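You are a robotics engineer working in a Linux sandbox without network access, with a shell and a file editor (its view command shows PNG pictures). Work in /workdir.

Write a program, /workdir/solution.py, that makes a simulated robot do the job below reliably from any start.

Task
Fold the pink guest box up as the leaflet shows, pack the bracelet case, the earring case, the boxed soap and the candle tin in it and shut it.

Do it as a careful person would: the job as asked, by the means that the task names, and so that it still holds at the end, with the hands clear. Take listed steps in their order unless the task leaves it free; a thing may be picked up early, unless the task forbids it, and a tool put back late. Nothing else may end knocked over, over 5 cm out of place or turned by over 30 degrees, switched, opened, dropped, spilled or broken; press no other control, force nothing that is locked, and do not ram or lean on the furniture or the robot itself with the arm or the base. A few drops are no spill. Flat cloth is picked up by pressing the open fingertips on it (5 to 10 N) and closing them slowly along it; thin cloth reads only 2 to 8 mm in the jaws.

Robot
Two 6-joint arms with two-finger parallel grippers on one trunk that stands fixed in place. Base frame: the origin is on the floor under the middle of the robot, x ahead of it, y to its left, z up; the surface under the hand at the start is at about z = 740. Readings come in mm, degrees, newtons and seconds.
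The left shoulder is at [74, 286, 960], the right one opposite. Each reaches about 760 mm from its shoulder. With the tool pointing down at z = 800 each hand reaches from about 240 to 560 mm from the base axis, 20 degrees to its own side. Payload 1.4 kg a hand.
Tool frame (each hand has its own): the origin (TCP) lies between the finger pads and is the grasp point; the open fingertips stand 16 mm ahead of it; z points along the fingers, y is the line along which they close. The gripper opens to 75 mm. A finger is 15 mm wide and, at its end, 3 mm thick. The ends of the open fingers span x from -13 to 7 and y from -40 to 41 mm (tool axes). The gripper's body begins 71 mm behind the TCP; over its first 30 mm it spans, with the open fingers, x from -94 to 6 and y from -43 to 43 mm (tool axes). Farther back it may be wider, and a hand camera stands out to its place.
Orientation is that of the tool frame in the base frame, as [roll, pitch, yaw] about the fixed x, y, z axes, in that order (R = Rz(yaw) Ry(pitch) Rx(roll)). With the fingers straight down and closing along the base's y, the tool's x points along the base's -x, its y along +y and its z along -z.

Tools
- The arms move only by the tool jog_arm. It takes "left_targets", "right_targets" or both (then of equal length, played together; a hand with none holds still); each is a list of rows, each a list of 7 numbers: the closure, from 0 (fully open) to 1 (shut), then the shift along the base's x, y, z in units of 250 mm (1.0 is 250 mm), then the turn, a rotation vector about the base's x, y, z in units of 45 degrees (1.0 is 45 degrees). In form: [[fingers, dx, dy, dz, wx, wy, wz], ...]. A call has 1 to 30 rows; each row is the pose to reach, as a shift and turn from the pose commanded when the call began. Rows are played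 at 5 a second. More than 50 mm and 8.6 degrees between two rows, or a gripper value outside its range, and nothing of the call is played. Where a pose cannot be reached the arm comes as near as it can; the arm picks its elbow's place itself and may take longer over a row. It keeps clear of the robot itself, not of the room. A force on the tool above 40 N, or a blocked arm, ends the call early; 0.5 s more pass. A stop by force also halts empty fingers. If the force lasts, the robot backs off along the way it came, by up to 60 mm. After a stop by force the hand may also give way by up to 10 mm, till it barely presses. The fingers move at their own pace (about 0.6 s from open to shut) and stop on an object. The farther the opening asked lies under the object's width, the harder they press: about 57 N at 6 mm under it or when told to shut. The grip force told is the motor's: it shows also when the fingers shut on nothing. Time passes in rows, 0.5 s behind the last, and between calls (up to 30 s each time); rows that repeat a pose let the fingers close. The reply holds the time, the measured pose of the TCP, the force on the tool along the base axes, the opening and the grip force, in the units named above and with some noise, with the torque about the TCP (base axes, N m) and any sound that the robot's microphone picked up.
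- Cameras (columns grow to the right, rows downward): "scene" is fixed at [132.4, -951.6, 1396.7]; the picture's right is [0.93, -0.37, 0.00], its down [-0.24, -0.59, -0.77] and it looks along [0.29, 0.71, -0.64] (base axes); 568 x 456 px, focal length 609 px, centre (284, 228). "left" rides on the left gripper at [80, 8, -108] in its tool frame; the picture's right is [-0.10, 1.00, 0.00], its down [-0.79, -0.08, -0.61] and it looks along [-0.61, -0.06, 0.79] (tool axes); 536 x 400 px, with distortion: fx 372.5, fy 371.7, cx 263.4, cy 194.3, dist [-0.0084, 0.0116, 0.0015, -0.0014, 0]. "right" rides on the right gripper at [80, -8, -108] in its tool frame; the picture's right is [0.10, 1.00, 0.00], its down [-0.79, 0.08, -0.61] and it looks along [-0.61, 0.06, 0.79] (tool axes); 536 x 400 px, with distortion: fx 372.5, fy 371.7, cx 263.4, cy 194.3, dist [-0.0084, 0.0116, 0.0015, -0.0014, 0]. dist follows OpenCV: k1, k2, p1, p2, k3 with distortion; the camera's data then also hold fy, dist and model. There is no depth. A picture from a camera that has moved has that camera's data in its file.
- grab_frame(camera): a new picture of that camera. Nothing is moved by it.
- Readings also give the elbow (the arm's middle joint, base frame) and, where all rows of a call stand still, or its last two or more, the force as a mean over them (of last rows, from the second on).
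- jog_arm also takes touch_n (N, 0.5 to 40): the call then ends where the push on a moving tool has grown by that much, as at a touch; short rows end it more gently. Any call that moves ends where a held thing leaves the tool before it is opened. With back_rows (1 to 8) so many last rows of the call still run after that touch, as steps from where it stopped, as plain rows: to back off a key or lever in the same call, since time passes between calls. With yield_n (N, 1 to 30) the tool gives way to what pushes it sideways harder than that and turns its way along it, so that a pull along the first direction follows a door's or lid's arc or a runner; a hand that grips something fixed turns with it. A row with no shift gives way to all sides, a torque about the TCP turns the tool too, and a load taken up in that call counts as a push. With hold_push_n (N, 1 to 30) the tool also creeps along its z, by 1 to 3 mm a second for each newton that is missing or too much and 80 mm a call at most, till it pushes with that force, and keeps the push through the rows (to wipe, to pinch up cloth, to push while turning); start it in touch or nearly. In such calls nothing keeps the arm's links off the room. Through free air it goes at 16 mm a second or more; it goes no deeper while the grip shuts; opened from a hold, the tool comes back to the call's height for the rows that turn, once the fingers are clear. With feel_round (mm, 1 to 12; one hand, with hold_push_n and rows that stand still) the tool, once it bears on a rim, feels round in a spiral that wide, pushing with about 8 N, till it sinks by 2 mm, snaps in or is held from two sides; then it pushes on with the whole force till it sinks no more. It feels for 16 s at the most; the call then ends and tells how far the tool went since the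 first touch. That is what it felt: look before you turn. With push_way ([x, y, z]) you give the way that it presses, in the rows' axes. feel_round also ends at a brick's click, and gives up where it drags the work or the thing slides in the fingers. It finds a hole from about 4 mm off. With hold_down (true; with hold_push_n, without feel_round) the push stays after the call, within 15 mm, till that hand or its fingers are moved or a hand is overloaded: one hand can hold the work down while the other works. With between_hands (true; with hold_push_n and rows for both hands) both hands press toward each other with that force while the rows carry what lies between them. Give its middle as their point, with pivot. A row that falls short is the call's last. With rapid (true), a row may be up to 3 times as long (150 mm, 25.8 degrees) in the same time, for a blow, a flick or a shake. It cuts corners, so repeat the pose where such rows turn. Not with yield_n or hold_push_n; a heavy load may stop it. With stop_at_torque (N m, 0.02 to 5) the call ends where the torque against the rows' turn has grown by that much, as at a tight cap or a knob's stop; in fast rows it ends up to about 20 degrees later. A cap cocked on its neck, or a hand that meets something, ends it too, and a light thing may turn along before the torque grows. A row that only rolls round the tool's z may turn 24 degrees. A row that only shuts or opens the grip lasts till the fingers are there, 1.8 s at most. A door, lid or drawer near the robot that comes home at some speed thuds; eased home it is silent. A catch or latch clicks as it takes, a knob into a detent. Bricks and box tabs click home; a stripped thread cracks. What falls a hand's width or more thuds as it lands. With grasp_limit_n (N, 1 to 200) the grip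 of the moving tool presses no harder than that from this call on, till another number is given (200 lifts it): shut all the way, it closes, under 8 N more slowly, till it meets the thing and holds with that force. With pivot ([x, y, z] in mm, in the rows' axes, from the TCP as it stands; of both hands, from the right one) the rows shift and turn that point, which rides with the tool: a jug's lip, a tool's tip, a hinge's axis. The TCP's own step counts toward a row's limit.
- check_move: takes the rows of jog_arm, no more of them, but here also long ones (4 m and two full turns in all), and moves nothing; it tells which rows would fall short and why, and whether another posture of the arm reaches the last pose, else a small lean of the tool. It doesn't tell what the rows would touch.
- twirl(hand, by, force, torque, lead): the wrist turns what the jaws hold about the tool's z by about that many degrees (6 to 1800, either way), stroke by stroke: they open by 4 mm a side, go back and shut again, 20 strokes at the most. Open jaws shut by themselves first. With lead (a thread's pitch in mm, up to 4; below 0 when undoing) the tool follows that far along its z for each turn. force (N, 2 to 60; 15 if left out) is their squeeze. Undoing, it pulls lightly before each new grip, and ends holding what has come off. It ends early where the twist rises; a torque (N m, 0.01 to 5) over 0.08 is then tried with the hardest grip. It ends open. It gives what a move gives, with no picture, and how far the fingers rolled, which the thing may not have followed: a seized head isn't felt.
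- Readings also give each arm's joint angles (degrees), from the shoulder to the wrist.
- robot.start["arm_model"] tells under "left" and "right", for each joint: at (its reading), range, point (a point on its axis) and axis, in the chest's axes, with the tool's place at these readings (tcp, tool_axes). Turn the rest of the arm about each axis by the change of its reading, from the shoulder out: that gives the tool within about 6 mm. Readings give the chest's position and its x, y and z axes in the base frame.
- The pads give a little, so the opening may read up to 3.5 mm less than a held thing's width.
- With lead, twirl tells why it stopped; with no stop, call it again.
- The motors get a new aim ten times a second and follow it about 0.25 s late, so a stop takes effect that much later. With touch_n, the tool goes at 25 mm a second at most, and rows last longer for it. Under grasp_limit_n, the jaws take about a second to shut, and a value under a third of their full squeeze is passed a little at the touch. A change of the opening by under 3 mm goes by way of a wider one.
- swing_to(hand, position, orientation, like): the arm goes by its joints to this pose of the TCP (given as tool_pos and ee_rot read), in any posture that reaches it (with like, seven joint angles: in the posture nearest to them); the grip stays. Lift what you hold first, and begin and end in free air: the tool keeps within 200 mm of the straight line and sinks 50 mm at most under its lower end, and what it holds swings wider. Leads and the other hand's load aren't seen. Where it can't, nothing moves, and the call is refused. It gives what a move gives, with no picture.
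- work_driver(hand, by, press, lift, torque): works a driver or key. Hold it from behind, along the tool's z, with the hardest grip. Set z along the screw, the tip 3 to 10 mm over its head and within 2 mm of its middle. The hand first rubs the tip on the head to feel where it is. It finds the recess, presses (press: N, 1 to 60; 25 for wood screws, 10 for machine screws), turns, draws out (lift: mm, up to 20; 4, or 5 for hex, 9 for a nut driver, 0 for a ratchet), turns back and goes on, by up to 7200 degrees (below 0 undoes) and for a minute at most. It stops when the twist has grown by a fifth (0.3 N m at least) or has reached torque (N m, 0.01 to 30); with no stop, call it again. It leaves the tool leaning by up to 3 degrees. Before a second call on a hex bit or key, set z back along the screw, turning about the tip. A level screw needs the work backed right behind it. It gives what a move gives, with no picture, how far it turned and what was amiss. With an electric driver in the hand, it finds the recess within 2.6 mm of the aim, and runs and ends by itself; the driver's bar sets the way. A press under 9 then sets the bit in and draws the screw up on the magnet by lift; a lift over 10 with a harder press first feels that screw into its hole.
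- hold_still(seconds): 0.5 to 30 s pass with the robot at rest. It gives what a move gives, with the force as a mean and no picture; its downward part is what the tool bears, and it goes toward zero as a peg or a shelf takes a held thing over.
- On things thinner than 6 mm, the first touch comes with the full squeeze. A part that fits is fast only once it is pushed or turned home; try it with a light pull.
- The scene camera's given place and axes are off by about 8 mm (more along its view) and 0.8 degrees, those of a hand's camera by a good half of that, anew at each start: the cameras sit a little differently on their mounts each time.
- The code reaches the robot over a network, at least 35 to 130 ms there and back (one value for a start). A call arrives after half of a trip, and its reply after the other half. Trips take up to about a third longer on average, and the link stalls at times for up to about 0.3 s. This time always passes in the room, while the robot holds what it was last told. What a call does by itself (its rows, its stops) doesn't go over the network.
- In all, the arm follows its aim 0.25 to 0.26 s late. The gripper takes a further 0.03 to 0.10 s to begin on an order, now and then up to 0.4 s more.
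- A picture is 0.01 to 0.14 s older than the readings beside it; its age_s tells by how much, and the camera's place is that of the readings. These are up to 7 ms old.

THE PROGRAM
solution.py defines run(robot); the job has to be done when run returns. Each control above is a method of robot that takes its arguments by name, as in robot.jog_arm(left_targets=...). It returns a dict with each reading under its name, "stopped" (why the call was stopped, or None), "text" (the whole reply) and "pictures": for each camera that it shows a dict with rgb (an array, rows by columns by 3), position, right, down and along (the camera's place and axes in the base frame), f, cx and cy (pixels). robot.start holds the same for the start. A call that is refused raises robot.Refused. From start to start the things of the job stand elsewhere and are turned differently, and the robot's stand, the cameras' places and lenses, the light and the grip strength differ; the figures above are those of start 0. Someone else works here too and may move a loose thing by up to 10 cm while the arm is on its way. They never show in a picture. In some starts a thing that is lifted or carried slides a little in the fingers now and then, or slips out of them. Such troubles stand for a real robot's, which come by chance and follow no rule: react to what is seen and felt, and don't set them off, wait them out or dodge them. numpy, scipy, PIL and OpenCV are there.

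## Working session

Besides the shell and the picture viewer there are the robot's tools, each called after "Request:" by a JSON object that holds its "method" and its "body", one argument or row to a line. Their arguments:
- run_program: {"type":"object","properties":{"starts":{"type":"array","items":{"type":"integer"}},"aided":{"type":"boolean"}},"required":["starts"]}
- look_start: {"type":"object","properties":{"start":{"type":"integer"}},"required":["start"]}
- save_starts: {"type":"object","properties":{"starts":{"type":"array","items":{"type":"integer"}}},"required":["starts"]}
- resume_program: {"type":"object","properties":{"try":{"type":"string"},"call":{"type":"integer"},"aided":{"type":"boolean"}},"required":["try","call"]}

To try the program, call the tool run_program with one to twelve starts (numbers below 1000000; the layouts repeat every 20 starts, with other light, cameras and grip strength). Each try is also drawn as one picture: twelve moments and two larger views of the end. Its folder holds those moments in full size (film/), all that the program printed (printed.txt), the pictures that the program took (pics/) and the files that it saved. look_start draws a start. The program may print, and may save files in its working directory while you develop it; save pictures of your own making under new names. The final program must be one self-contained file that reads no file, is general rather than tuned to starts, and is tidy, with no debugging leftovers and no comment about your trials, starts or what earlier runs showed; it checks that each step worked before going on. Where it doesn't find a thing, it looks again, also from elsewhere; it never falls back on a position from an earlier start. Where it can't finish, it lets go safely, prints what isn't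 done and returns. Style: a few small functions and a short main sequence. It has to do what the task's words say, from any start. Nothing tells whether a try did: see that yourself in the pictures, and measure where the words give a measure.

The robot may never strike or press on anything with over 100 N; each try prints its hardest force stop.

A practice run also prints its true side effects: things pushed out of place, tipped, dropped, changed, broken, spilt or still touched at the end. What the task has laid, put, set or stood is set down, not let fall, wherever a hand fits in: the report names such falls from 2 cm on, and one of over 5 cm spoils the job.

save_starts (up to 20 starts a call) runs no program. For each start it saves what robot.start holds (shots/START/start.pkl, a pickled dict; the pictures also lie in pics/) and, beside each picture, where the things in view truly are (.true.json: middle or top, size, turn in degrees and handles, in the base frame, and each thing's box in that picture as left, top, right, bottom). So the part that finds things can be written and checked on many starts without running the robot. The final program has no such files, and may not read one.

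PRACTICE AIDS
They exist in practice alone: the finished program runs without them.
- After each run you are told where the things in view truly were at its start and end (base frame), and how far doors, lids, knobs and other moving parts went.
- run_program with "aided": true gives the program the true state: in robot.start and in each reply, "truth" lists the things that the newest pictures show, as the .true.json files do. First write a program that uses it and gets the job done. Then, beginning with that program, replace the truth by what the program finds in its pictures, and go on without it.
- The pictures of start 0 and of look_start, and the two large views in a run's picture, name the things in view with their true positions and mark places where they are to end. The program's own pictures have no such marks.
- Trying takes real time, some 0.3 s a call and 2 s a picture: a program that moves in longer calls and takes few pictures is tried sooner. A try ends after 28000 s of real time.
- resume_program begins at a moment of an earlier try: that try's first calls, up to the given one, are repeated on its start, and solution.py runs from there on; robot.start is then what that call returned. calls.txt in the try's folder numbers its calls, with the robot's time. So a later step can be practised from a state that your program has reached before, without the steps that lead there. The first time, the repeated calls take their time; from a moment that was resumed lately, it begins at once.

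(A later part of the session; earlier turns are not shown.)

```bash
cd /workdir; cat p/d_fold.py p/e_pack.py; cat w/dev.py
```

```text
# ---------------------------------------------------------------- folding

KEEPS = .58  # share of its bend that a crease keeps


def crease(box, name, along):
    """A point on a panel's crease, the level direction away from it, and the panel's length."""
    parent, at, out, outline = PANELS[name]
    R, t = box.frames()[parent]
    length = 51. if name == 'inner' else ((outline - at) @ out).max()
    return R @ (at + abs(np.cross(out, Z)) * along) + t, R @ out, length


def slope(box, name):
    return box.bend[name] + (box.bend['ridge'] + box.bend['front'] if name == 'inner' else 0)


def holds_at(box, spots):
    """Ways for a hand to press the blank down, on spots given as (x, y toward the hand's own side)."""
    def holds(arm):
        return [Aim(box.place(x, -y * arm.sign, 0), down(yaw * arm.sign, tilt, toward * arm.sign), 0., -20 * Z)
                for (x, y), tilt, toward, yaw in product(spots, (20, 32, 44), (90, 55), (0, 50, 90))]
    return holds


def press(robot, arm, hold):
    loose = hold._replace(force=NONE)
    robot.fly(arm, raised(hold, hold.p[2] + 12))
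    robot.move(arm, loose._replace(rows=2), hold)


def flick_aims(box, name, along, face, top):
    """One fingertip presses inside the crease, the other squeezes the edge, and the hand tilts about the first."""
    at, out, length = crease(box, name, along)
    upright = down(atan2(out[1], out[0]) + face)
    s, edge = -np.sign(upright[:, 1] @ out), length * cos(slope(box, name))
    inside = min(67 - edge, 20)

    def aim(z, tilt, width, force, rows):
        R = turn(np.cross(out, Z) * tilt) @ upright
        return Aim(at - out * inside + Z * z - R[:, 1] * s * width / 2, R, width, -force * Z,
                   s * (width / 2 - 6.5 * (tilt < 0)), rows)

    span = edge + inside
    return [aim(15, -2.5, OPEN, 0, 0), aim(0, -2.5, OPEN, 0, 3), aim(0, -2.5, OPEN, 18, 3), aim(0, -2.5, span, 18, 3),
            *[aim(0, tilt, span - tilt / 5, 18, 1) for tilt in (top * .27, top * .63, top)],
            aim(0, top * .7, span - 6, 18, 2), aim(0, 15, OPEN, 18, 3), aim(0, 5, OPEN, 0, 3)]


def lift_edge(robot, arms, name, alongs, top=33):
    """Bends a flat panel up until a finger can get at its edge."""
    box = robot.box
    for _ in range(7):
        plans = [(arm, flick_aims(box, name, -along * arm.sign, face * arm.sign, top))
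                 for arm, along, face in product(arms, alongs, (90, -90))]
        arm, aims, _ = robot.choose(plans, robot.things(PANELS))
        robot.fly(arm, aims[0], 0 if norm(arm.aim.p - aims[0].p) < 35 and arm.aim.R[:, 1] @ aims[0].R[:, 1] > .8 else None)
        robot.move(arm, *aims[1:3])
        robot.shut(arm, 13, aims[3])
        arm.aim = aims[3]
        robot.play(arm, [(q, 0.) for q, _ in robot.trace(arm, aims[3], aims[4:7])], rapid=True)
        tell(robot, 'top')
        robot.wait(1.5)
        caught, arm.aim = robot.width(arm) > 32, aims[6]._replace(width=robot.width(arm))
        tell(robot, 'held', arm)
        robot.move(arm, aims[7]._replace(width=min(OPEN, arm.aim.width + 4)), *aims[8:])
        box.bend[name] = 24. if caught else 7.
        see(robot, arm)
        if slope(box, name) > 16:
            return arm
    raise Failed(f'the {name} would not come up')


def push_aim(at, out, length, angle, R, finger, deep, force, width=OPEN):
    """A fingertip, `finger` mm from the hand's middle along `out`, pushes a panel that stands at an angle."""
    along, normal = out * cos(angle) + Z * sin(angle), Z * cos(angle) - out * sin(angle)
    on_face = np.clip((angle - 70) / 40, 0, 1)
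    point = (length * along - deep * Z) * (1 - on_face) + ((length - 10) * along - CARD / 2 * normal) * on_face
    s = np.sign(R[:, 1] @ out)
    return Aim(at - Z * CARD / 2 + point - R[:, 1] * s * finger, R, width,
               force * normal - np.interp(angle, [0, 30, 70, 100], [7, 5, 2, 0]) * along, s * finger, 1)


def sweep_aims(box, name, along, face, top):
    """The pad of the outer finger pushes a raised panel over, and eases it back."""
    at, out, length = crease(box, name, along)
    R, first = down(atan2(out[1], out[0]) + face), box.bend[name]

    def aim(angle, share=1.):
        shove = np.interp(angle, [138, 155], [0, 13]) if 'side' in name else 0
        pushing = push_aim(at, out, length, angle, R, OPEN / 2, 12, 1 + angle / 26 + shove)
        return pushing._replace(force=pushing.force * share)

    start = aim(first, 0)
    return ([start._replace(p=start.p + out * 8), start, aim(first)._replace(rows=3)]
            + [aim(a) for a in (*np.arange(first, 60, 5), *np.linspace(62, top - 14, int(top / 7) - 10),
                                *np.linspace(top - 10, top, 4))]
            + [aim(top * (1 + share) / 2, share) for share in np.linspace(1, 0, 8)])


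def fold_over(robot, arms, name, alongs, spots, top):
    """Folds a flat panel far over and holds it there, so that it springs back to upright."""
    box = robot.box
    arm = lift_edge(robot, arms, name, alongs)
    for _ in range(3):
        plans = [(arm, sweep_aims(box, name, -along * arm.sign, face * arm.sign, top))
                 for along, face in product(alongs, (90, -90))]
        arm, aims, hold = robot.choose(plans, robot.things(PANELS), holds_at(box, spots))
        robot.fly(arm, aims[0], 0 if norm(arm.aim.p - aims[0].p) < 40 and arm.aim.R[:, 1] @ aims[0].R[:, 1] > .8 else None)
        press(robot, robot.other(arm), hold)
        robot.move(arm, *aims[1:-7])
        tell(robot, 'top', arm)
        robot.wait(4)
        tell(robot, 'held')
        robot.move(arm, *aims[-7:])
        box.bend[name] = top * KEEPS
        robot.park(robot.other(arm))
        see(robot, arm)
        if box.bend[name] > top * KEEPS - 9:
            return arm
    raise Failed(f'the {name} would not stay up')


def ear_aims(box, name, face, first, top):
    """The jaws pinch an ear from above, turn it far in and bring it back to square."""
    side, end = np.sign(PANELS[name][1][:2])

    def aim(angle, width=0.):
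        spin = side * end * angle
        return Aim(box.place(side * 87, end * 88, 34) + turn(Z * spin) @ box.way(0, end * 42, 0),
                   down(box.yaw + face + spin), width, rows=1)

    now = box.bend[name]
    start = aim(now + first, 45.)._replace(p=aim(now).p + box.way(side * 4, 0, 0))
    return ([start] + [aim(a) for a in np.linspace(now + first, top, int((top - now - first) / 7.4) + 2)]
            + [aim(a) for a in np.linspace(top, top * KEEPS, 10)[1:]])


def fold_ears(robot, arm, end, spots, top):
    box, other = robot.box, robot.other(arm)
    for name in (f'far {end} ear', f'near {end} ear'):
        for _ in range(3):
            plans = [(arm, ear_aims(box, name, face, first, top)) for first, face in product(range(0, 70, 8), (90, -90))]
            try:
                _, aims, hold = robot.choose(plans, holds=None if other.aim.force.any() else holds_at(box, spots), least=9)
            except Failed:
                robot.park(other)
                _, aims, hold = robot.choose(plans, holds=holds_at(box, spots))
            if hold:
                robot.fly(arm, raised(aims[0], 90))
                press(robot, other, hold)
            robot.fly(arm, aims[0])
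            robot.shut(arm, 20, aims[1]._replace(rows=4))
            robot.move(arm, *aims[2:-9])
            tell(robot, 'top', arm)
            robot.wait(3.5)
            robot.move(arm, *aims[-9:], aims[-1]._replace(width=24.), aims[-1]._replace(width=24.))
            box.bend[name] = top * KEEPS
            see(robot, arm)
            if box.bend[name] > top * KEEPS - 11:
                break
        else:
            raise Failed(f'the {name} would not stay in')
    robot.park(arm)
    robot.park(other)


def carry_box(robot, arm, shift):
    """Pinches the far side and slides the blank."""
    box = robot.box
    plans = [(arm, [Aim(box.place(91, y, 28) + d, down(box.yaw + face), 36.) for d in (NONE, shift)])
             for y, face in product((-55, -20, 20), (90, -90))]
    _, (start, end), _ = robot.choose(plans)
    robot.fly(arm, start)
    robot.shut(arm, 20)
    robot.move(arm, end._replace(width=0.), end._replace(width=0., rows=1), end._replace(rows=2), pace=8)
    box.at = box.at + shift
    see(robot, arm)


def roll_aims(box, x, face):
    """One fingertip rolls the inner wall up and over while the other stands the front wall up; then they squeeze."""
    out, first, hinge = box.way(0, 1, 0), slope(box, 'inner'), box.place(x, 91.6, 0)
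    # bend of the front wall and of the roll, tilt and opening of the hand, force on the inner and on the front wall
    stages = np.array([(0, first, 0, 0, .6, 0), (6, 36, 3, 0, 1, 0), (14, 48, 12, 0, 1.3, 0), (24, 58, 25, 0, 1.7, 0),
                       (35, 66, 38, 25, 2.5, 0), (50, 66, 44, 58, 2, 0), (68, 60, 44, 57, 1.2, 1.2),
                       (81, 58, 44, 56, 1, 2), (82, 80, 30, 54, 2, 1), (83, 105, 8, 52, 4, 1),
                       (85, 132, 0, 42, 5, 3), (88, 160, 0, 24, 5, 5)])
    aims = []
    for k in np.arange(0, len(stages) - .9, 1 / 3):
        wall, roll, tilt, width, inner, front = (np.interp(k, range(len(stages)), column) for column in stages.T)
        roll, R = max(roll, first), down(box.yaw + face, tilt, box.yaw - 90)
        ridge = hinge + 53 * (out * cos(wall) + Z * sin(wall)) + 6.7 * (out * cos(wall + roll / 2) + Z * sin(wall + roll / 2))
        aim = push_aim(ridge, out, 52, wall + roll, R, -width / 2 - np.interp(k, [0, 8, 10], [4, 2, 0]), 10, inner, width)
        aims.append(aim._replace(force=aim.force * (.6 if k < 4 else 1) + front * (Z * cos(wall) - out * sin(wall))))
    start = aims[0]._replace(force=NONE)
    return [start._replace(p=start.p + out * 8), start, aims[0]._replace(rows=2)] + aims


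def lock_front(robot, arm):
    """Squeezes the double wall at its foot and drags the tabs down into their slots."""
    box, R = robot.box, arm.aim.R
    x = (arm.aim.p - box.at) @ box.way(1, 0, 0)
    deep, grip = Aim(box.place(x, 79, 0), R, 32., -20 * Z, rows=6), Aim(box.place(x, 88, 11), R, 0., rows=4)
    robot.move(arm, deep, deep._replace(rows=1), deep._replace(p=deep.p + Z * 11, force=NONE, rows=4))
    clicks = robot.clicks
    for _ in range(3):
        robot.shut(arm, 200, grip, grip)
        tell(robot, 'shut', arm)
        robot.shut(arm, 7, grip, grip, grip._replace(p=box.place(x, 88, 2), force=-22 * Z, rows=7))
        tell(robot, 'down', arm)
        robot.shut(arm, 7, grip._replace(p=box.place(x, 88, 4)))
        if robot.clicks >= clicks + 2:
            return True
        robot.shut(arm, 5, grip._replace(force=10 * Z))
    return False


def fold_front(robot):
    box, arm = robot.box, robot.left
    if slope(box, 'inner') < 12:
        lift_edge(robot, [arm], 'inner', (-15, 10))
    plans = [(arm, roll_aims(box, x, face)) for x, face in product((-15, 10), (0, 180))]
    _, aims, hold = robot.choose(plans, robot.things(PANELS), holds_at(box, [(-15, 55), (-15, 40), (-15, 70)]))
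    robot.fly(arm, aims[0])
    press(robot, robot.right, hold)
    robot.move(arm, *aims[1:])
    tell(robot, 'rolled', arm)
    lock_front(robot, arm)
    robot.move(arm, arm.aim._replace(width=OPEN, rows=4))
    box.bend.update(front=90., ridge=82., inner=98.)
    robot.park(robot.right)
    see(robot, arm)


def raise_aims(box, side, lean):
    """The jaws pinch a wing lightly, as a pivot, and swing the lid up until the back wall stands."""
    def aim(k, width=0.):
        R = down(box.yaw + 90, lean * (2 * k - 1), box.yaw - 90)
        return Aim(box.point('lid', side * 82.2, -255, 34, back=88 * k, lid=-6 * k) + R[:, 2] * 12, R, width)

    return [aim(0, 36.)] + [aim(k) for k in np.linspace(0, 1, 13)]


def raise_lid(robot):
    box, arm = robot.box, robot.right
    plans = [(arm, raise_aims(box, side, lean)) for lean, side in product((15, 8), (1, -1))]
    _, aims, hold = robot.choose(plans, holds=holds_at(box, [(0, 20), (0, 50)]))
    robot.fly(arm, aims[0])
    press(robot, robot.left, hold)
    robot.shut(arm, 12)
    robot.move(arm, *aims[2:-1], aims[-1]._replace(force=box.way(0, 2, 0)))
    tell(robot, 'up', arm)
    robot.wait(3.5)
    robot.move(arm, *aims[-2:6:-1], aims[7]._replace(width=30., rows=5))
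    tell(robot, 'rest', arm)
    box.bend.update(back=38., lid=0.)
    robot.park(robot.left)
    see(robot, arm)


# ---------------------------------------------------------------- packing

def heading(R):
    return atan2(R[1, 0], R[0, 0])


def grip_aim(item, at, yaw, spin, lean, clearance):
    """The jaws across an item that stands at a place, the hand leaning about their closing line."""
    return Aim(at - 5 * Z, down(yaw + spin, lean, yaw + spin), min(OPEN, item.size[1] + clearance))


def shift_item(robot, item, goals):
    """Picks an item up and sets it down at one of the goals, given as (middle, yaw)."""
    spins = range(0, 360, 30 if item.round else 90 if item.size[0] == item.size[1] else 180)
    plans = []
    for lean, (at, yaw), spin, again, arm in product((0, 15, -15, 30, -30), goals, spins, spins, (robot.left, robot.right)):
        if arm.sign * (item.at - robot.box.at)[1] < 100:
            plans.append((arm, [grip_aim(item, item.at, heading(item.R), spin, lean, 26),
                                grip_aim(item, at, yaw, again, lean, 7)]))
    arm, (pick, put), _ = robot.choose(plans, robot.things([item]), enough=7)
    robot.fly(arm, pick._replace(p=pick.p + 30 * Z))
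    robot.move(arm, pick, pick._replace(rows=1))
    tell(robot, 'at', arm)
    robot.shut(arm, 25)
    item.at = None
    held = put._replace(width=0.)
    robot.fly(arm, raised(held, 72))
    tell(robot, 'over', arm)
    robot.move(arm, raised(held, 22), held._replace(force=-3 * Z, rows=4))
    tell(robot, 'down', arm)
    robot.move(arm, put._replace(rows=3), put._replace(rows=1), raised(put, 80))
    see(robot, arm)


def pack(robot, item):
    x, y, yaw = item.place
    shift_item(robot, item, [(robot.box.place(x, y, item.size[2] / 2), robot.box.yaw + yaw)])


# ---------------------------------------------------------------- shutting

def lid_aim(box, slope, x=0., press=0.):
    """The closed fingertips come under the end of the lid, slide toward its hinge and push it over."""
    lid = np.interp(slope, [50, 70, 88, 102, 124, 180], [0, 8, 14, 20, 34, 90])
    reach = np.interp(slope, [62, 86, 135, 157], [150, 55, 55, 90])
    R = down(box.yaw, np.interp(slope, [86, 120], [48, 40]), box.yaw + 90)
    under = box.point('lid', x, -318, -7, back=slope - lid, lid=lid) + R[:, 2] * 25
    on_face = box.point('lid', x, -145 - reach, -5, back=slope - lid, lid=lid)
    share = np.clip((slope - 50) / 12, 0, 1)
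    force = np.interp(slope, [45, 90, 135, 157], [0, 1.5, 3, 2]) + press
    return Aim(under + (on_face - under) * share, R, 0., box.way(0, sin(slope), cos(slope)) * force)


def shut_lid(robot):
    box, left, right = robot.box, robot.left, robot.right
    first, lean = box.bend['back'] + box.bend['lid'], down(box.yaw, 22, box.yaw - 90)

    def guide(y, z, force=NONE):
        return Aim(box.place(0, y, z), lean, 0., force)

    start = lid_aim(box, first - 6)
    robot.fly(right, start._replace(p=start.p - box.way(0, 45, -15)))
    press(robot, left, guide(88, 54, -14 * Z))
    snap(robot)
    robot.move(right, start, *[lid_aim(box, a) for a in np.arange(first, 62, 6)])
    tell(robot, 'under', right); snap(robot)
    robot.move(right, *[lid_aim(box, a) for a in np.arange(62, 90, 6)])
    tell(robot, 'low', right); snap(robot)
    robot.move(right, *[lid_aim(box, a) for a in np.arange(92, 112, 6)], pace=8)
    tell(robot, 'mid', right); snap(robot, 'left')
    robot.move(right, *[lid_aim(box, a) for a in np.arange(116, 130, 6)], pace=8)
    tell(robot, 'over', right); snap(robot, 'left')
    robot.move(left, guide(88, 54), guide(104, 66), guide(129, 80))
    robot.move(right, *[lid_aim(box, a) for a in np.arange(134, 159, 6)], pace=5)
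    tell(robot, 'low', right); snap(robot); snap(robot, 'left')
    robot.move(left, guide(80, 80, box.way(0, -4, 0)), pace=6)
    tell(robot, 'flap in', left); snap(robot, 'left')
    robot.move(right, lid_aim(box, 164, press=1), pace=5)
    tell(robot, 'lid', right)
    robot.move(left, guide(81, 58, box.way(0, -4, 0)), pace=5)
    tell(robot, 'flap down', left); snap(robot, 'left')
    robot.move(right, lid_aim(box, 172, press=9), pace=5)
    tell(robot, 'lid', right); snap(robot, 'left')
    robot.move(left, guide(104, 66))
    robot.move(right, lid_aim(box, 180, press=12), pace=5)
    tell(robot, 'lid', right); snap(robot, 'left')
    robot.move(left, guide(104, 95), guide(68, 95), guide(68, 56), guide(68, 56, -14 * Z))
    tell(robot, 'shut', left)
    robot.wait(4)
    robot.move(right, lid_aim(box, 178, press=-2), raised(lid_aim(box, 180), 120))
    robot.move(left, guide(68, 56), guide(68, 120))
    tell(robot, 'off'); snap(robot, 'left')
    robot.wait(20)
    tell(robot, 'later'); snap(robot); snap(robot, 'left')
"""development harness: the parts in p/, with truth in place of sight"""
import os,sys,pickle,glob
sys.path.insert(0,'/workdir/w')
for f in sorted(glob.glob('/workdir/p/*.py')): exec(compile(open(f).read(),f,'exec'))
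np.set_printoptions(precision=1,suppress=True,linewidth=160)
LOG=open('log.txt','a') if 'runs' in os.getcwd() else sys.stdout
def note(*a): print(*a,file=LOG,flush=True)
NAMES={'right side':'near side','left side':'far side','right front ear':'near front ear','left front ear':'far front ear','right back ear':'near back ear','left back ear':'far back ear','front wall':'front','wall top':'ridge','inner wall':'inner','back wall':'back','lid':'lid','right lid wing':'near wing','left lid wing':'far wing','lid flap':'flap'}
AB={'near side':'Sn','far side':'Sf','near front ear':'Efn','far front ear':'Eff','near back ear':'Ebn','far back ear':'Ebf','front':'F','ridge':'T','inner':'I','back':'B','lid':'L','near wing':'Wn','far wing':'Wf','flap':'P'}
MEM={}; CALLS=[0]; PICS=[]
class Spy:
    def __init__(s,r): s.r=r; s.start=r.start; s.Refused=r.Refused; s.fresh=set(); s.keep(r.start)
    def keep(s,o):
        if o.get('truth'): MEM.update({t['name']:t for t in o['truth']}); s.fresh={t['name'] for t in o['truth']}
        extra=[l for l in o.get('text','').split('\n') if l and not l.startswith(('t:','left_','right_','chest','left joints','right joints'))]
        if extra and o is not s.start and not o.get('pictures'): note('   !',CALLS[0],extra)
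        return o
    def __getattr__(s,k):
        def f(**kw):
            CALLS[0]+=1; return s.keep(getattr(s.r,k)(**kw))
        return f
def true_box(robot):
    B,c=robot.true_base; t=MEM['pink guest box']; at=B.T@(vec(*t['centre'])-c); yaw=(t['yaw']-atan2(B[1,0],B[0,0]))%360-180
    return at,yaw,t['tilt'],{v:MEM['pink guest box '+k]['now'] for k,v in NAMES.items() if 'pink guest box '+k in robot.link.fresh}
def tell(robot,tag='',arm=None):
    if DRY or 'pink guest box' not in MEM: return
    at,yaw,tilt,b=true_box(robot); s=''
    if arm: n=robot.now(arm); s=f"| {arm.name[0]} {n.p} off {n.p-arm.aim.p} rot {turn_of(n.R@arm.aim.R.T)} w {n.width:.0f}"
    note(CALLS[0],tag,at[:2].round(0),f'{yaw:.0f}',tilt,' '.join(f'{AB[k]}={v:.0f}' for k,v in b.items() if abs(v)>1.5),s)
DRY='/tmp' in os.getcwd()
def true_items(robot):
    B,c=robot.true_base
    for it in robot.items:
        t=MEM.get(it.name)
        if t and (it.name in robot.link.fresh or it.at is None):
            at=B.T@(vec(*t['centre'])-c)
            if it.at is None or norm(at-it.at)>3: note('   ',it.name,(at-robot.box.at)@turn(Z*robot.box.yaw),t['yaw'],t['tilt'])
            it.at=at; it.R=turn(Z*(t['yaw']-atan2(B[1,0],B[0,0])))
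def see_true(robot,arm=None):
    if DRY: return
    at,yaw,tilt,b=true_box(robot); robot.box.at=at*[1,1,0]; robot.box.yaw=yaw; robot.box.bend.update(b); true_items(robot); tell(robot,'see')
see=see_true
def known(link,key):
    import cal
    C=pickle.load(open('/workdir/w/C.pkl','rb')); link=Spy(link)
    if 'left_tool_pos' not in link.start: link.start=link.hold_still(seconds=.5)
    r=Robot(link)
    for a in (r.left,r.right):
        c=C[key,a.name]; a.base=c.B,c.c; a.errors=c.x; r.settle(a)
    r.true_base=c.B,c.c
    if DRY: at,yaw,_,_=true_box(r); r.box.at=at*[1,1,0]; r.box.yaw=yaw; true_items(r)
    see(r); return r
def snap(robot,cam='scene'):
    if not DRY: robot.link.grab_frame(camera=cam)
def keep(robot,tag='end'):
    pickle.dump((CALLS[0],dict(MEM),robot.box.__dict__,0,[{**a.__dict__,'aim':tuple(a.aim)} for a in (robot.left,robot.right)]),open(f'state_{tag}.pkl','wb')); note('KEPT',tag,CALLS[0])
def restore(robot,run,tag):
    n,m,b,_,arms=pickle.load(open(glob.glob(f'/workdir/runs/{run}_*/state_{tag}.pkl')[0],'rb')); CALLS[0]=n; robot.box.__dict__.update(b)
    for k,v in m.items(): MEM.setdefault(k,v)
    for a,d in zip((robot.left,robot.right),arms): a.__dict__.update(d); a.aim=Aim(*a.aim)
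    see(robot)
```

```bash
cd /workdir; cat w/vis0.py w/t2.py w/cal.py w/lay.py w/feas.py w/dry.py w/last.sh; ls runs | tail -50; ls shots/0 shots/0/pics
```

```text
import numpy as np, cv2
from scipy import ndimage as ndi
from kin import *
HALF=[(0,202),(29,202),(30,205),(62,205),(63,202),(80,202),(84,146),(84,146),(88,147.5),(128,147.5),(138.5,128),(138.5,88),(140,88),(140,-88),(138.5,-88),(138.5,-128),(128,-147.5),(88,-147.5),(84,-148),(100,-157),(116,-176),(128,-198),(128,-295),(84,-312),(84,-319),(78,-319),(67,-364),(0,-364)]
def camT(pic):
    R=np.array([pic['right'],pic['down'],pic['along']],float).T
    u,_,v=np.linalg.svd(R); return np.array(pic['position'],float),u@v
def project(pic,p,R,X):
    c=(X-p)@R; z=np.maximum(c[:,2],1); x=c[:,0]/z; y=c[:,1]/z
    k1,k2,p1,p2,_=pic.get('dist',np.zeros(5)); r=np.minimum(x*x+y*y,2); s=1+k1*r+k2*r*r
    return np.c_[pic['f']*(x*s+2*p1*x*y+p2*(r+2*x*x))+pic['cx'],pic.get('fy',pic['f'])*(y*s+p1*(r+2*y*y)+2*p2*x*y)+pic['cy']]
def rays(pic,R,uv):
    K=np.array([[pic['f'],0,pic['cx']],[0,pic.get('fy',pic['f']),pic['cy']],[0,0,1]])
    n=cv2.undistortPoints(np.asarray(uv,float).reshape(-1,1,2),K,np.asarray(pic.get('dist',np.zeros(5)),float)).reshape(-1,2)
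    return np.c_[n,np.ones(len(n))]@R.T
def onplane(pic,p,R,uv,z):
    d=rays(pic,R,uv); return p+d*((z-p[2])/d[:,2])[:,None]
def sample(img,uv): return ndi.map_coordinates(img,[uv[...,1],uv[...,0]],order=1,cval=np.nan)
def chans(pic):
    a=cv2.GaussianBlur(pic['rgb'].astype(np.float32),(0,0),0.7)
    pink=cv2.GaussianBlur(a[...,0]+a[...,2]-2*a[...,1],(0,0),0.6); lum=a.mean(2)
    dark=(a.max(2)<112)&(pink<26)
    dark=ndi.binary_opening(dark,np.ones((9,9)))
    bad=ndi.binary_dilation(dark,iterations=5)
    pink[bad]=np.nan; lum[bad]=np.nan
    return pink,lum
def segs_to_points(segs,step=4):
    X=[];T=[];K=[];I=[]
    for i,(a,b,k) in enumerate(segs):
        a=np.array(a,float);b=np.array(b,float);L=np.linalg.norm(b-a)
        if L<6: continue
        for t in np.linspace(2.5,L-2.5,max(1,int(L/step))):
            for m in (1,-1):
                d=(b-a)/L; x=a+d*t
                n=np.array([-d[1],d[0]])
                X.append([x[0]*m,x[1],0]);T.append([n[0]*m,n[1],0]);K.append(k);I.append(i)
    return np.array(X),np.array(T),np.array(K),np.array(I)
def measure(pic,ch,p,R,X,N,K,rng):
    """offset in px along the image normal; N points outward of the pink"""
    pink,lum=ch
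    uv=project(pic,p,R,X); tn=project(pic,p,R,X+np.cross(N,[0,0,1]))-uv; out=project(pic,p,R,X+N)-uv
    n=np.c_[-tn[:,1],tn[:,0]]; n/=np.linalg.norm(n,axis=1)[:,None]+1e-9; sc=(n*out).sum(1); n*=np.sign(sc)[:,None]; sc=abs(sc)
    tn/=np.linalg.norm(tn,axis=1)[:,None]+1e-9
    s=np.arange(-rng-5,rng+5.1,0.5)
    G=uv[:,None]+n[:,None]*s[None,:,None]
    P=sum(sample(pink,G+tn[:,None]*o) for o in (-1.5,0,1.5))/3; Lm=sum(sample(lum,G+tn[:,None]*o) for o in (-3,-1.5,0,1.5,3))/5
    Pf=np.nan_to_num(P);Lf=np.where(np.isnan(Lm),np.nanmean(Lm),Lm)
    edge=-ndi.gaussian_filter1d(Pf,2,axis=1,order=1)*5/30
    slit=ndi.gaussian_filter1d(Lf,3,axis=1,order=2)*25/15
    crease=ndi.gaussian_filter1d(Lf,4,axis=1,order=2)*16/1.0
    S=np.where((K==0)[:,None],edge,np.where((K==1)[:,None],slit,crease))
    inv=ndi.maximum_filter1d(np.isnan(P)|np.isnan(Lm),13,axis=1); S[inv]=0; S[:,:10]=0;S[:,-10:]=0
    j=np.argmax(S*np.exp(-(s/(1.5*rng))**2),1).clip(1,len(s)-2); i=np.arange(len(j))
    a,b,c=S[i,j-1],S[i,j],S[i,j+1]
    off=s[j]+0.5*np.clip(0.5*(a-c)/np.minimum(a-2*b+c,-1e-6),-1,1)
    ok=(b>0.45)&(a>0)&(c>0)&(((X-p)@R)[:,2]>30)
    return uv+n*off[:,None],n,ok,sc
def fitpose(pic,ch,p,R,X,N,K,ranges=(40,40,25,15,8,5,3,3),prior=(25,0.1)):
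    p0,R0=p.copy(),R.copy()
    for rng in ranges:
        m,n,ok,sc=measure(pic,ch,p,R,X,N,K,rng)
        if rng>8: ok&=K<2
        for it in range(4):
            f=lambda d: ((project(pic,p+d[:3],rot(d[3:])@R,X[ok])-m[ok])*n[ok]).sum(1)
            r=f(np.zeros(6)); J=np.array([(f(np.eye(6)[k]*e)-r)/e for k,e in enumerate([.1]*3+[1e-3]*3)]).T
            sg=max(0.4,rng/8); w=1/(1+(r/sg)**2)/sg**2*np.where(K[ok]==2,0.3,1)/10
            Pm=np.diag([prior[0]**-2]*3+[prior[1]**-2]*3); H=J.T@(J*w[:,None])+Pm
            d=-np.linalg.solve(H,J.T@(w*r)+Pm@np.r_[p-p0,rv(R@R0.T)])
            p=p+d[:3];R=rot(d[3:])@R
    return p,R,H,(m,n,ok,sc,r)
import sys; sys.path.insert(0,'w')
from vis0 import *; from mont import mont; import pickle
def boxframe(truth):
    d={t['name']:t for t in truth}; c=np.array(d['pink guest box']['centre']); c[2]=752
    a=[]
    for n,y in [('lid',-144.7),('lid flap',-318),('front wall',91.6),('inner wall',151.3),('wall top',144.6)]:
        if 'pink guest box '+n in d:
            v=np.array(d['pink guest box '+n]['pivot'])-c; a.append((y,v[0]))
    a=np.array(a); return c,Rz(np.degrees(-(a[:,0]@a[:,1])/(a[:,0]@a[:,0])))
if __name__=='__main__':
  segs=[(a,b,0) for a,b in zip(HALF,HALF[1:]) if not (a==(84,146) or a==(88,147.5) and 0 or a==(88,-147.5))]
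  segs+=[((87,91),(87,143),1),((87,-91),(87,-143),1),((30,85),(64,85),1),((86.5,-85),(86.5,85),2),((0,-91.6),(84,-91.6),2),((0,-144.7),(80,-144.7),2),((0,-318),(76,-318),2),((82,-152),(82,-308),2),((92,88),(136,88),2),((92,-88),(136,-88),2),((0,91.6),(26,91.6),2)]
  D=[]
  for run in ['003_start17','003_start6']:
    L=pickle.load(open(f'runs/{run}/log.pkl','rb'))
    c,B=boxframe(sum([e['truth'] for e in L],[]))
    for e in L:
        p,R=camT(e['pic']); D.append(dict(e,run=run,p0=B.T@(p-c),R0=B.T@R,ch=chans(e['pic']),c=c,B=B))
  for e in D: e['p'],e['R']=e['p0'],e['R0']
  for rnd in range(5):
    X,N,K,I=segs_to_points(segs); res=[[] for _ in segs]
    for e in D:
        e['p'],e['R'],e['H'],(m,n,ok,sc,r)=fitpose(e['pic'],e['ch'],e['p'],e['R'],X,N,K,**({} if rnd==0 else dict(ranges=(8,5,3))))
        e['fit']=(m,ok,r); e['q']=np.median(abs(r))
        if e['q']<1:
          for i,x,rr,s_ in zip(I[ok],X[ok],r,sc[ok]):
            if s_>0.8: res[i].append((abs(x[0]),x[1],-rr/s_))
    print(rnd,np.percentile([e['q'] for e in D],[10,50,90,100]))
    new=[]
    for (a,b,k),rs in zip(segs,res):
        a=np.array(a,float);b=np.array(b,float)
        if len(rs)>15 and not (k==2 and (a[0] in(86.5,) or a[1] in(-318,91.6,-91.6))) :
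            rs=np.array(rs); Ln=np.linalg.norm(b-a); d=(b-a)/Ln; n=np.array([-d[1],d[0]]); t=(rs[:,:2]-a)@d/Ln
            if abs(d).min()<1e-6 or Ln<15: o=np.median(rs[:,2]);a=a+n*o;b=b+n*o
            else:
                o1=np.median(rs[t<.5,2]);o2=np.median(rs[t>=.5,2]); a=a+n*(1.5*o1-.5*o2);b=b+n*(1.5*o2-.5*o1)
        new.append((a,b,k))
        if rnd==4: print(k,a.round(1),b.round(1),len(rs),np.median(np.array(rs)[:,2]).round(2) if len(rs) else '')
    segs=new
  ims=[]
  for e in D[::6][:12]:
    im=e['pic']['rgb'].copy()
    for u in project(e['pic'],e['p0'],e['R0'],X): cv2.circle(im,tuple(int(round(x)) for x in u),1,(0,0,255),-1)
    for u in project(e['pic'],e['p'],e['R'],X): cv2.circle(im,tuple(int(round(x)) for x in u),1,(0,255,0),-1)
    ims.append(im)
  mont(ims,cols=4,scale=0.8)
  for e in D: e.pop('ch')
  pickle.dump((D,segs),open('w/D.pkl','wb'))
from vis0 import *
LASH=np.array([-.155,-.03,-.03,-.07,-.04,-.04])
def mount0(h):
    s=SIGN[h]; r=np.array([0.097*s,0.9953,0]); a=np.array([-0.607,0.0592*s,0.7925]); a-=r*(a@r); a/=np.linalg.norm(a)
    return np.array([80,-8*s,-108.]),np.array([r,np.cross(a,r),a]).T
def grav(h,q):
    p,R,A,P=fk(h,q,True)
    pts=np.array([(P[1]+P[2])/2,(P[2]+P[3])/2,P[3],P[4],p+R@[-44,0,-100]]); w=np.array([1.3,1.0,.4,.4,0.8])*-9.81e-3
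    return np.array([sum(np.cross(A[j],pts[k]-P[j])[2]*w[k] for k in range(max(0,j-1),5)) for j in range(6)])
SD=np.array([8,8,8,1.2,1.2,1.2, .5,2,2,3,3,3, 5,5,5,.45,.45,.45, 0.001,.1,.2,.7,.7,0.001])
class Cal:
    def __init__(s,h,c,B): s.h=h; s.c=np.array(c,float); s.B=B; s.x=np.zeros(24); s.obs=[]
    def base(s,x):
        R=rot(np.radians(x[3:6]))@s.B.T
        return x[:3]-R@s.c,R
    def tool(s,q,way=0,x=None,g=None):
        x=s.x if x is None else x
        p,R=fk(s.h,q+x[6:12]+x[18:]*(grav(s.h,q) if g is None else g)+LASH*way); t,B=s.base(x)
        return B@p+t,B@R
    def mount(s,x=None):
        x=s.x if x is None else x
        mp,mR=mount0(s.h); return mp+x[12:15],rot(np.radians(x[15:18]))@mR
    def camera(s,q,way=0,x=None,g=None):
        p,R=s.tool(q,way,x,g); mp,mR=s.mount(x); return p+R@mp,R@mR
    def qpic(s,pic,q0):
        p,R=camT(pic); mp,mR=mount0(s.h); R=R@mR.T
        return ik(s.h,p-R@mp,R,q0)[0]
    def add(s,q,way,p,R,H):
        C=np.linalg.inv(H)+np.diag([.35**2]*3+[np.radians(.09)**2]*3)
        s.obs.append((q,way,grav(s.h,q),p,R,np.linalg.cholesky(np.linalg.inv(C)).T))
    def res(s,x):
        out=[]
        for q,way,g,p,R,W in s.obs:
            cp,cR=s.camera(q,way,x,g); out.append(W@np.r_[cp-p,rv(cR@R.T)])
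        return np.array(out)
    def fit(s,its=4,extra=None):
        for it in range(its):
            w=np.ones(len(s.obs)) if it<1 else 1/np.sqrt(1+(s.res(s.x)**2).sum(1)/20)
            f=lambda x: np.r_[(s.res(x)*w[:,None]).ravel(),x/SD,extra(x) if extra else []]
            r=f(s.x); J=np.array([(f(s.x+e*.01)-r)/.01 for e in np.eye(24)]).T
            s.x=s.x-np.linalg.lstsq(J,r,rcond=None)[0]
        s.cov=np.linalg.inv(J.T@J)
        return np.sqrt((s.res(s.x)**2).mean(1))
    def solve(s,p,R,q0=None):
        t,B=s.base(s.x); q,e=ik(s.h,B.T@(p-t),B.T@R,None if q0 is None else q0+s.x[6:12])
        q=q-s.x[6:12]; return q-s.x[18:]*grav(s.h,q),e
import json,glob,numpy as np,cv2,sys
sys.path.insert(0,'/workdir/w')
exec(open('/workdir/p/a_geom.py').read())
def truth(n):
    T={}
    for f in glob.glob(f'/workdir/shots/{n}/pics/*.true.json'):
        d=json.load(open(f))
        for t in (d if isinstance(d,list) else d['things']): T[t['name']]=t
    return T
if __name__=='__main__':
    W=np.full((4*270,5*400,3),255,np.uint8); names=set()
    for n in range(20):
        T=truth(n); names|=set(T); b=T['pink guest box']; c=np.array(b['centre']); yaw=b['yaw']%360-180; R=turn(Z*yaw)
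        px=lambda P:np.int32([[(n%5)*400+190-p[1]*.3,(n//5)*270+215-(p[0]-0)*.3] for p in P])
        for k,(_,_,_,o) in PANELS.items(): cv2.fillPoly(W,[px(o@R.T+c)],(200,170,255))
        s=f'{n:2d} ({c[0]:.0f},{c[1]:.0f},{yaw:.0f}) '
        for k,col in (('packing board',(90,90,90)),('bracelet case',(0,160,200)),('earring case',(120,0,80)),('boxed soap',(0,160,0)),('candle tin',(0,0,255))):
            if k not in T: s+=f'{k[:4]} ?            '; continue
            t=T[k]; o=np.array([[a*t['size'][0]/2,e*t['size'][1]/2,0] for a,e in((1,1),(1,-1),(-1,-1),(-1,1))])@turn(Z*t['yaw']).T+t['centre']
            cv2.polylines(W,[px(o)],True,col,1); d=(np.array(t['centre'])-c)@R
            if k[0]!='p': s+=f"{k[:4]} {d[0]:4.0f},{d[1]:4.0f},{t['foot_top_z'][1]-752:2.0f} t{t['tilt']:<2} "
        for y in(300,-300): cv2.circle(W,tuple(px([[60,y]])[0]),3,(0,0,0),-1)
        cv2.putText(W,str(n),((n%5)*400+5,(n//5)*270+20),0,.6,(0,0,0)); print(s)
    cv2.imwrite('/workdir/w/a.png',W); print([n for n in names if 'pink' not in n])
import sys,os; os.makedirs('/tmp/runs',exist_ok=True); os.chdir('/tmp/runs'); sys.path.insert(0,'/workdir/w')
from dev import *
import dev
class Lk:
    start=pickle.load(open('/workdir/shots/17/start.pkl','rb'))
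def bot(x,y,leaf=400,**bend):
    """box at base (x,y); leaflet as if the blank began at base x=leaf"""
    r=Robot(Lk)
    for a in (r.left,r.right):
        a.base=np.eye(3),vec(leaf,y,752); a.aim=Aim(vec(-40+x-leaf,-250*a.sign,130),down()); a.q=a.solve(a.aim)[1]
    r.box.at=vec(x-leaf,0,0); r.box.bend.update({k.replace('_',' '):v for k,v in bend.items()}); return r
last=[0]
def nt(*a): last[0]=a[-1]
dev.note=nt
def room(r,plans,things=None,holds=None):
    try: r.choose(plans,things,holds)
    except Failed: pass
    return last[0]
UP={k:90 for k in PANELS if 'side' in k or k[-3:]=='ear' or k in('front','ridge','inner')}
def table(title,f,xs=range(360,470,20),ys=(40,0,-40,-80,-120,-160,-200),**bend):
    print(title,list(xs))
    for y in ys: print(f'{y:5d}',' '.join(f'{f(bot(x,y,**bend)):5.0f}' for x in xs))
if __name__=='__main__':
    sp=[(0,-50),(0,-25),(0,0)]
    for name in ('far wing','near wing','flap'):
        al=(0,20,-20,-40)
        table(name+' flick',lambda r:room(r,[(r.right,flick_aims(r.box,name,a,f,33)) for a,f in product(al,(90,-90))],r.things(PANELS)),**UP)
        table(name+' sweep',lambda r:room(r,[(r.right,sweep_aims(r.box,name,a,f,160)) for a,f in product(al,(90,-90))],r.things(PANELS),holds_at(r.box,sp)),**UP,**{name:20})
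    table('raise',lambda r:room(r,[(r.right,raise_aims(r.box,f,l)) for l,f in product((42,32,22),(0,180))],None,holds_at(r.box,[(0,40),(0,10)])),**UP,flap=87)
"""kinematic dry run: python3 w/dry.py START"""
import traceback,sys,os,pickle,json,glob,runpy; sys.path.insert(0,'/workdir/w')
from kin import *
class Fake:
    class Refused(Exception): pass
    def __init__(s,n):
        s.start=pickle.load(open(f'/workdir/shots/{n}/start.pkl','rb')); T={}
        for f in glob.glob(f'/workdir/shots/{n}/pics/*.true.json'):
            d=json.load(open(f))
            for t in (d if isinstance(d,list) else d['things']): T[t['name']]=t
        if len(sys.argv)>2: T['pink guest box']['centre'][0]+=float(sys.argv[2])
        s.start['truth']=list(T.values()); s.r={k:v for k,v in s.start.items()}; s.r['text']=''; s.r['stopped']=None
        s.cmd={h:pose(s.r,h) for h in SIGN}
    def jog_arm(s,left_targets=None,right_targets=None,rapid=False,**kw):
        for h,rows in (('left',left_targets),('right',right_targets)):
            if not rows: continue
            p0,R0=s.cmd[h]; pp,RR=p0,R0; q=joints(s.r,h); worst=np.full(3,999.)
            for i,w in enumerate(rows):
                p=p0+np.array(w[1:4])*250; R=rot(np.array(w[4:])*np.pi/4)@R0; k=3 if rapid else 1
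                assert 0<=w[0]<=1,(h,i,w)
                assert np.linalg.norm(p-pp)<50*k and np.degrees(np.linalg.norm(rv(R@RR.T)))<8.6*k,('row too long',h,i,np.linalg.norm(p-pp),np.degrees(np.linalg.norm(rv(R@RR.T))))
                q,e=ik(h,p,R,q); pp,RR=p,R
                o='left' if h=='right' else 'right'; gp=gaps(h,q,w[0],joints(s.r,o),1-s.r[o+"_width"]/75); worst=np.minimum(worst,[-e,*gp])
            if worst[0]<-1 or worst[1:].min()<3: print('TIGHT',[f.name+':'+str(f.lineno) for f in traceback.extract_stack() if f.filename.endswith(('solution.py','_fold.py','_pack.py','_see.py'))],h,worst.round(0))
            s.cmd[h]=(p,R); s.r=dict(s.r); s.r[h+'_tool_pos']=list(p); s.r[h+'_ee_rot']=list(Rot.from_matrix(R).as_euler('xyz',degrees=True)); s.r[h+'_joint angles']=list(np.insert(q,2,0)); s.r[h+'_width']=75*(1-w[0])
        return s.r
    def moved(s,d): s.start['truth'][[t['name'] for t in s.start['truth']].index('pink guest box')]['centre'][0]+=d
    def hold_still(s,seconds): return {**s.r,'left_width':45,'right_width':45}
    def grab_frame(s,camera): return s.r
os.makedirs('/tmp/runs',exist_ok=True); os.chdir('/tmp/runs'); open('log.txt','w')
runpy.run_path('/workdir/solution.py')['run'](Fake(int(sys.argv[1]))); print('dry ok')
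#!/bin/bash
# last.sh [cols scale [nth]] : log and montage of the newest run
cd /workdir; r=$(ls -d runs/* | sort -V | tail -1); echo $r; cat $r/log.txt | tail -${TAILN:-70}; grep -A30 Traceback $r/printed.txt | tail -8
f=$(ls $r/pics/*.png | grep -v '/000_' | tail -${3:-16}); [ -n "$f" ] && python3 w/mont.py ${1:-4} ${2:-0.7} $f; date +%T
002_start0
003_start17
003_start6
004_start17
005_start17
006_start17
007_start6
008_start6
009_start6
010_start6
011_start6
012_start6
013_start6
014_start6
015_start6
016_start6
017_start6
018_start6
019_start6
020_start6
021_start6
022_start6
023_start17
024_start17
025_start17
026_start17
027_start17
028_start17
029_start17
030_start17
031_start17
032_start17
033_start17
034_start17
035_start17
036_start17
037_start17
038_start17
039_start17
040_start17
041_start17
042_start17
043_start17
shots/0:
pics
start.pkl

shots/0/pics:
000_left.json
000_left.png
000_left.true.json
000_right.json
000_right.png
000_right.true.json
000_scene.json
000_scene.png
000_scene.true.json
```

View /workdir/start0/pics/000_scene.png

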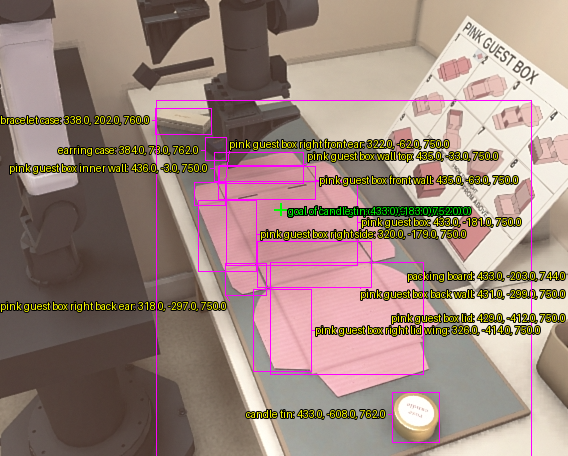

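```bash
cd /workdir; cat w/mont.py; python3 w/mont.py 5 0.7 $(for i in $(seq 0 19); do echo shots/$i/pics/000_scene.png; done); python3 w/lay.py > /tmp/lay.txt; cat /tmp/lay.txt; cp w/a.png w/b.png;  python3 w/mont.py 5 0.7 $(for i in $(seq 0 19); do echo shots/$i/pics/000_scene.png; done)
```

```text
import sys,glob
from PIL import Image,ImageDraw
def mont(files,out='/workdir/w/a.png',cols=4,scale=1.0,labels=None):
    ims=[Image.open(f).convert('RGB') if isinstance(f,str) else Image.fromarray(f) for f in files]
    w=int(max(i.width for i in ims)*scale);h=int(max(i.height for i in ims)*scale)
    cols=min(cols,len(ims))
    W=Image.new('RGB',(w*cols,h*((len(ims)+cols-1)//cols)))
    for k,(i,f) in enumerate(zip(ims,files)):
        i=i.resize((int(i.width*scale),int(i.height*scale)),Image.LANCZOS)
        lab=labels[k] if labels else (f.split('/')[-1][:-4] if isinstance(f,str) else str(k))
        d=ImageDraw.Draw(i);d.rectangle((0,0,7*len(lab)+4,13),fill=(0,0,0));d.text((2,1),lab,fill=(255,255,0))
        W.paste(i,(w*(k%cols),h*(k//cols)))
    W.save(out)
if __name__=='__main__':
    mont(sys.argv[3:],cols=int(sys.argv[1]),scale=float(sys.argv[2]))
 0 (433,-181,-1) brac -102, 381,19 t0  earr  -53, 253,23 t0  boxe   30, 382,19 t0  cand    7,-427,23 t0  
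 1 (348,-128,0) brac   14, 466,10 t0  earr -154, 255,23 t0  boxe  -95, 351,19 t0  cand  -59,-411,23 t0  
 2 (458,10,-7) pack ?            brac    9, 320,19 t0  earr -103, 387,27 t12 boxe  239, 237,10 t0  cand   31,-520,25 t11 
 3 (298,-178,0) brac  -20, 405,19 t0  earr  -40, 255,23 t0  boxe  183, 238,20 t8  cand  -42,-441,23 t0  
 4 (282,-139,0) brac   33, 435,24 t7  earr   -6, 290,23 t0  boxe   84, 245,19 t0  cand   68,-436,23 t0  
 5 (435,-194,1) brac    8, 412,19 t0  earr -116, 337,23 t0  boxe  152, 359,19 t0  cand  -37,-477,27 t14 
 6 (448,-28,-1) brac   87, 378,19 t0  earr -141, 205,23 t0  boxe  -50, 399,19 t0  cand  -27,-404,23 t0  
 7 (437,-130,1) brac  -33, 373,19 t0  earr  -83, 474,14 t0  boxe  110, 343,19 t0  cand  127,-384,23 t0  
 8 (346,-79,1) brac   -9, 387,19 t0  earr -124, 244,23 t0  boxe  105, 424,26 t13 cand  151,-358,23 t0  
 9 (448,-28,0) brac  108, 416,19 t0  earr   33, 274,23 t0  boxe  179, 314,19 t13 cand  -49,-428,23 t0  
10 (439,9,-2) brac  180, 341,19 t14 earr  -96, 245,23 t0  boxe   39, 249,19 t0  cand   62,-403,23 t0  
11 (290,-166,1) brac  -71, 423,26 t20 earr   28, 290,23 t0  boxe   44, 421,27 t16 cand   19,-444,23 t0  
12 (493,-57,-1) brac -120, 349,19 t0  earr  -27, 263,23 t0  boxe   71, 434,23 t10 cand  119,-368,23 t0  
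13 (398,-78,0) brac  -23, 290,19 t0  earr -147, 234,23 t0  boxe   90, 337,19 t0  cand  135,-434,23 t0  
14 (447,-57,1) brac  -67, 389,19 t0  earr -144, 246,23 t0  boxe  162, 337,26 t14 cand  120,-447,23 t0  
15 (493,45,-1) brac   40, 421,28 t8  earr -119, 306,23 t0  boxe  184, 238,20 t9  cand  132,-432,23 t0  
16 (448,21,1) brac  -38, 368,19 t0  earr -162, 203,28 t16 boxe  137, 306,19 t0  cand  -18,-500,14 t0  
17 (348,-28,0) brac  130, 368,19 t0  earr  -70, 465,14 t0  boxe -138, 208,19 t0  cand   18,-529,14 t0  
18 (444,-57,-2) brac    8, 312,19 t0  earr  121, 293,23 t0  boxe   -9, 447,20 t8  cand   67,-558,14 t0  
19 (498,-78,0) brac  130, 374,19 t0  earr  142, 203,23 t0  boxe -105, 268,19 t0  cand   13,-432,23 t0  
['bracelet case', 'boxed soap', 'ultrasonic cleaner plug', 'earring case', 'packing board', 'candle tin']
```

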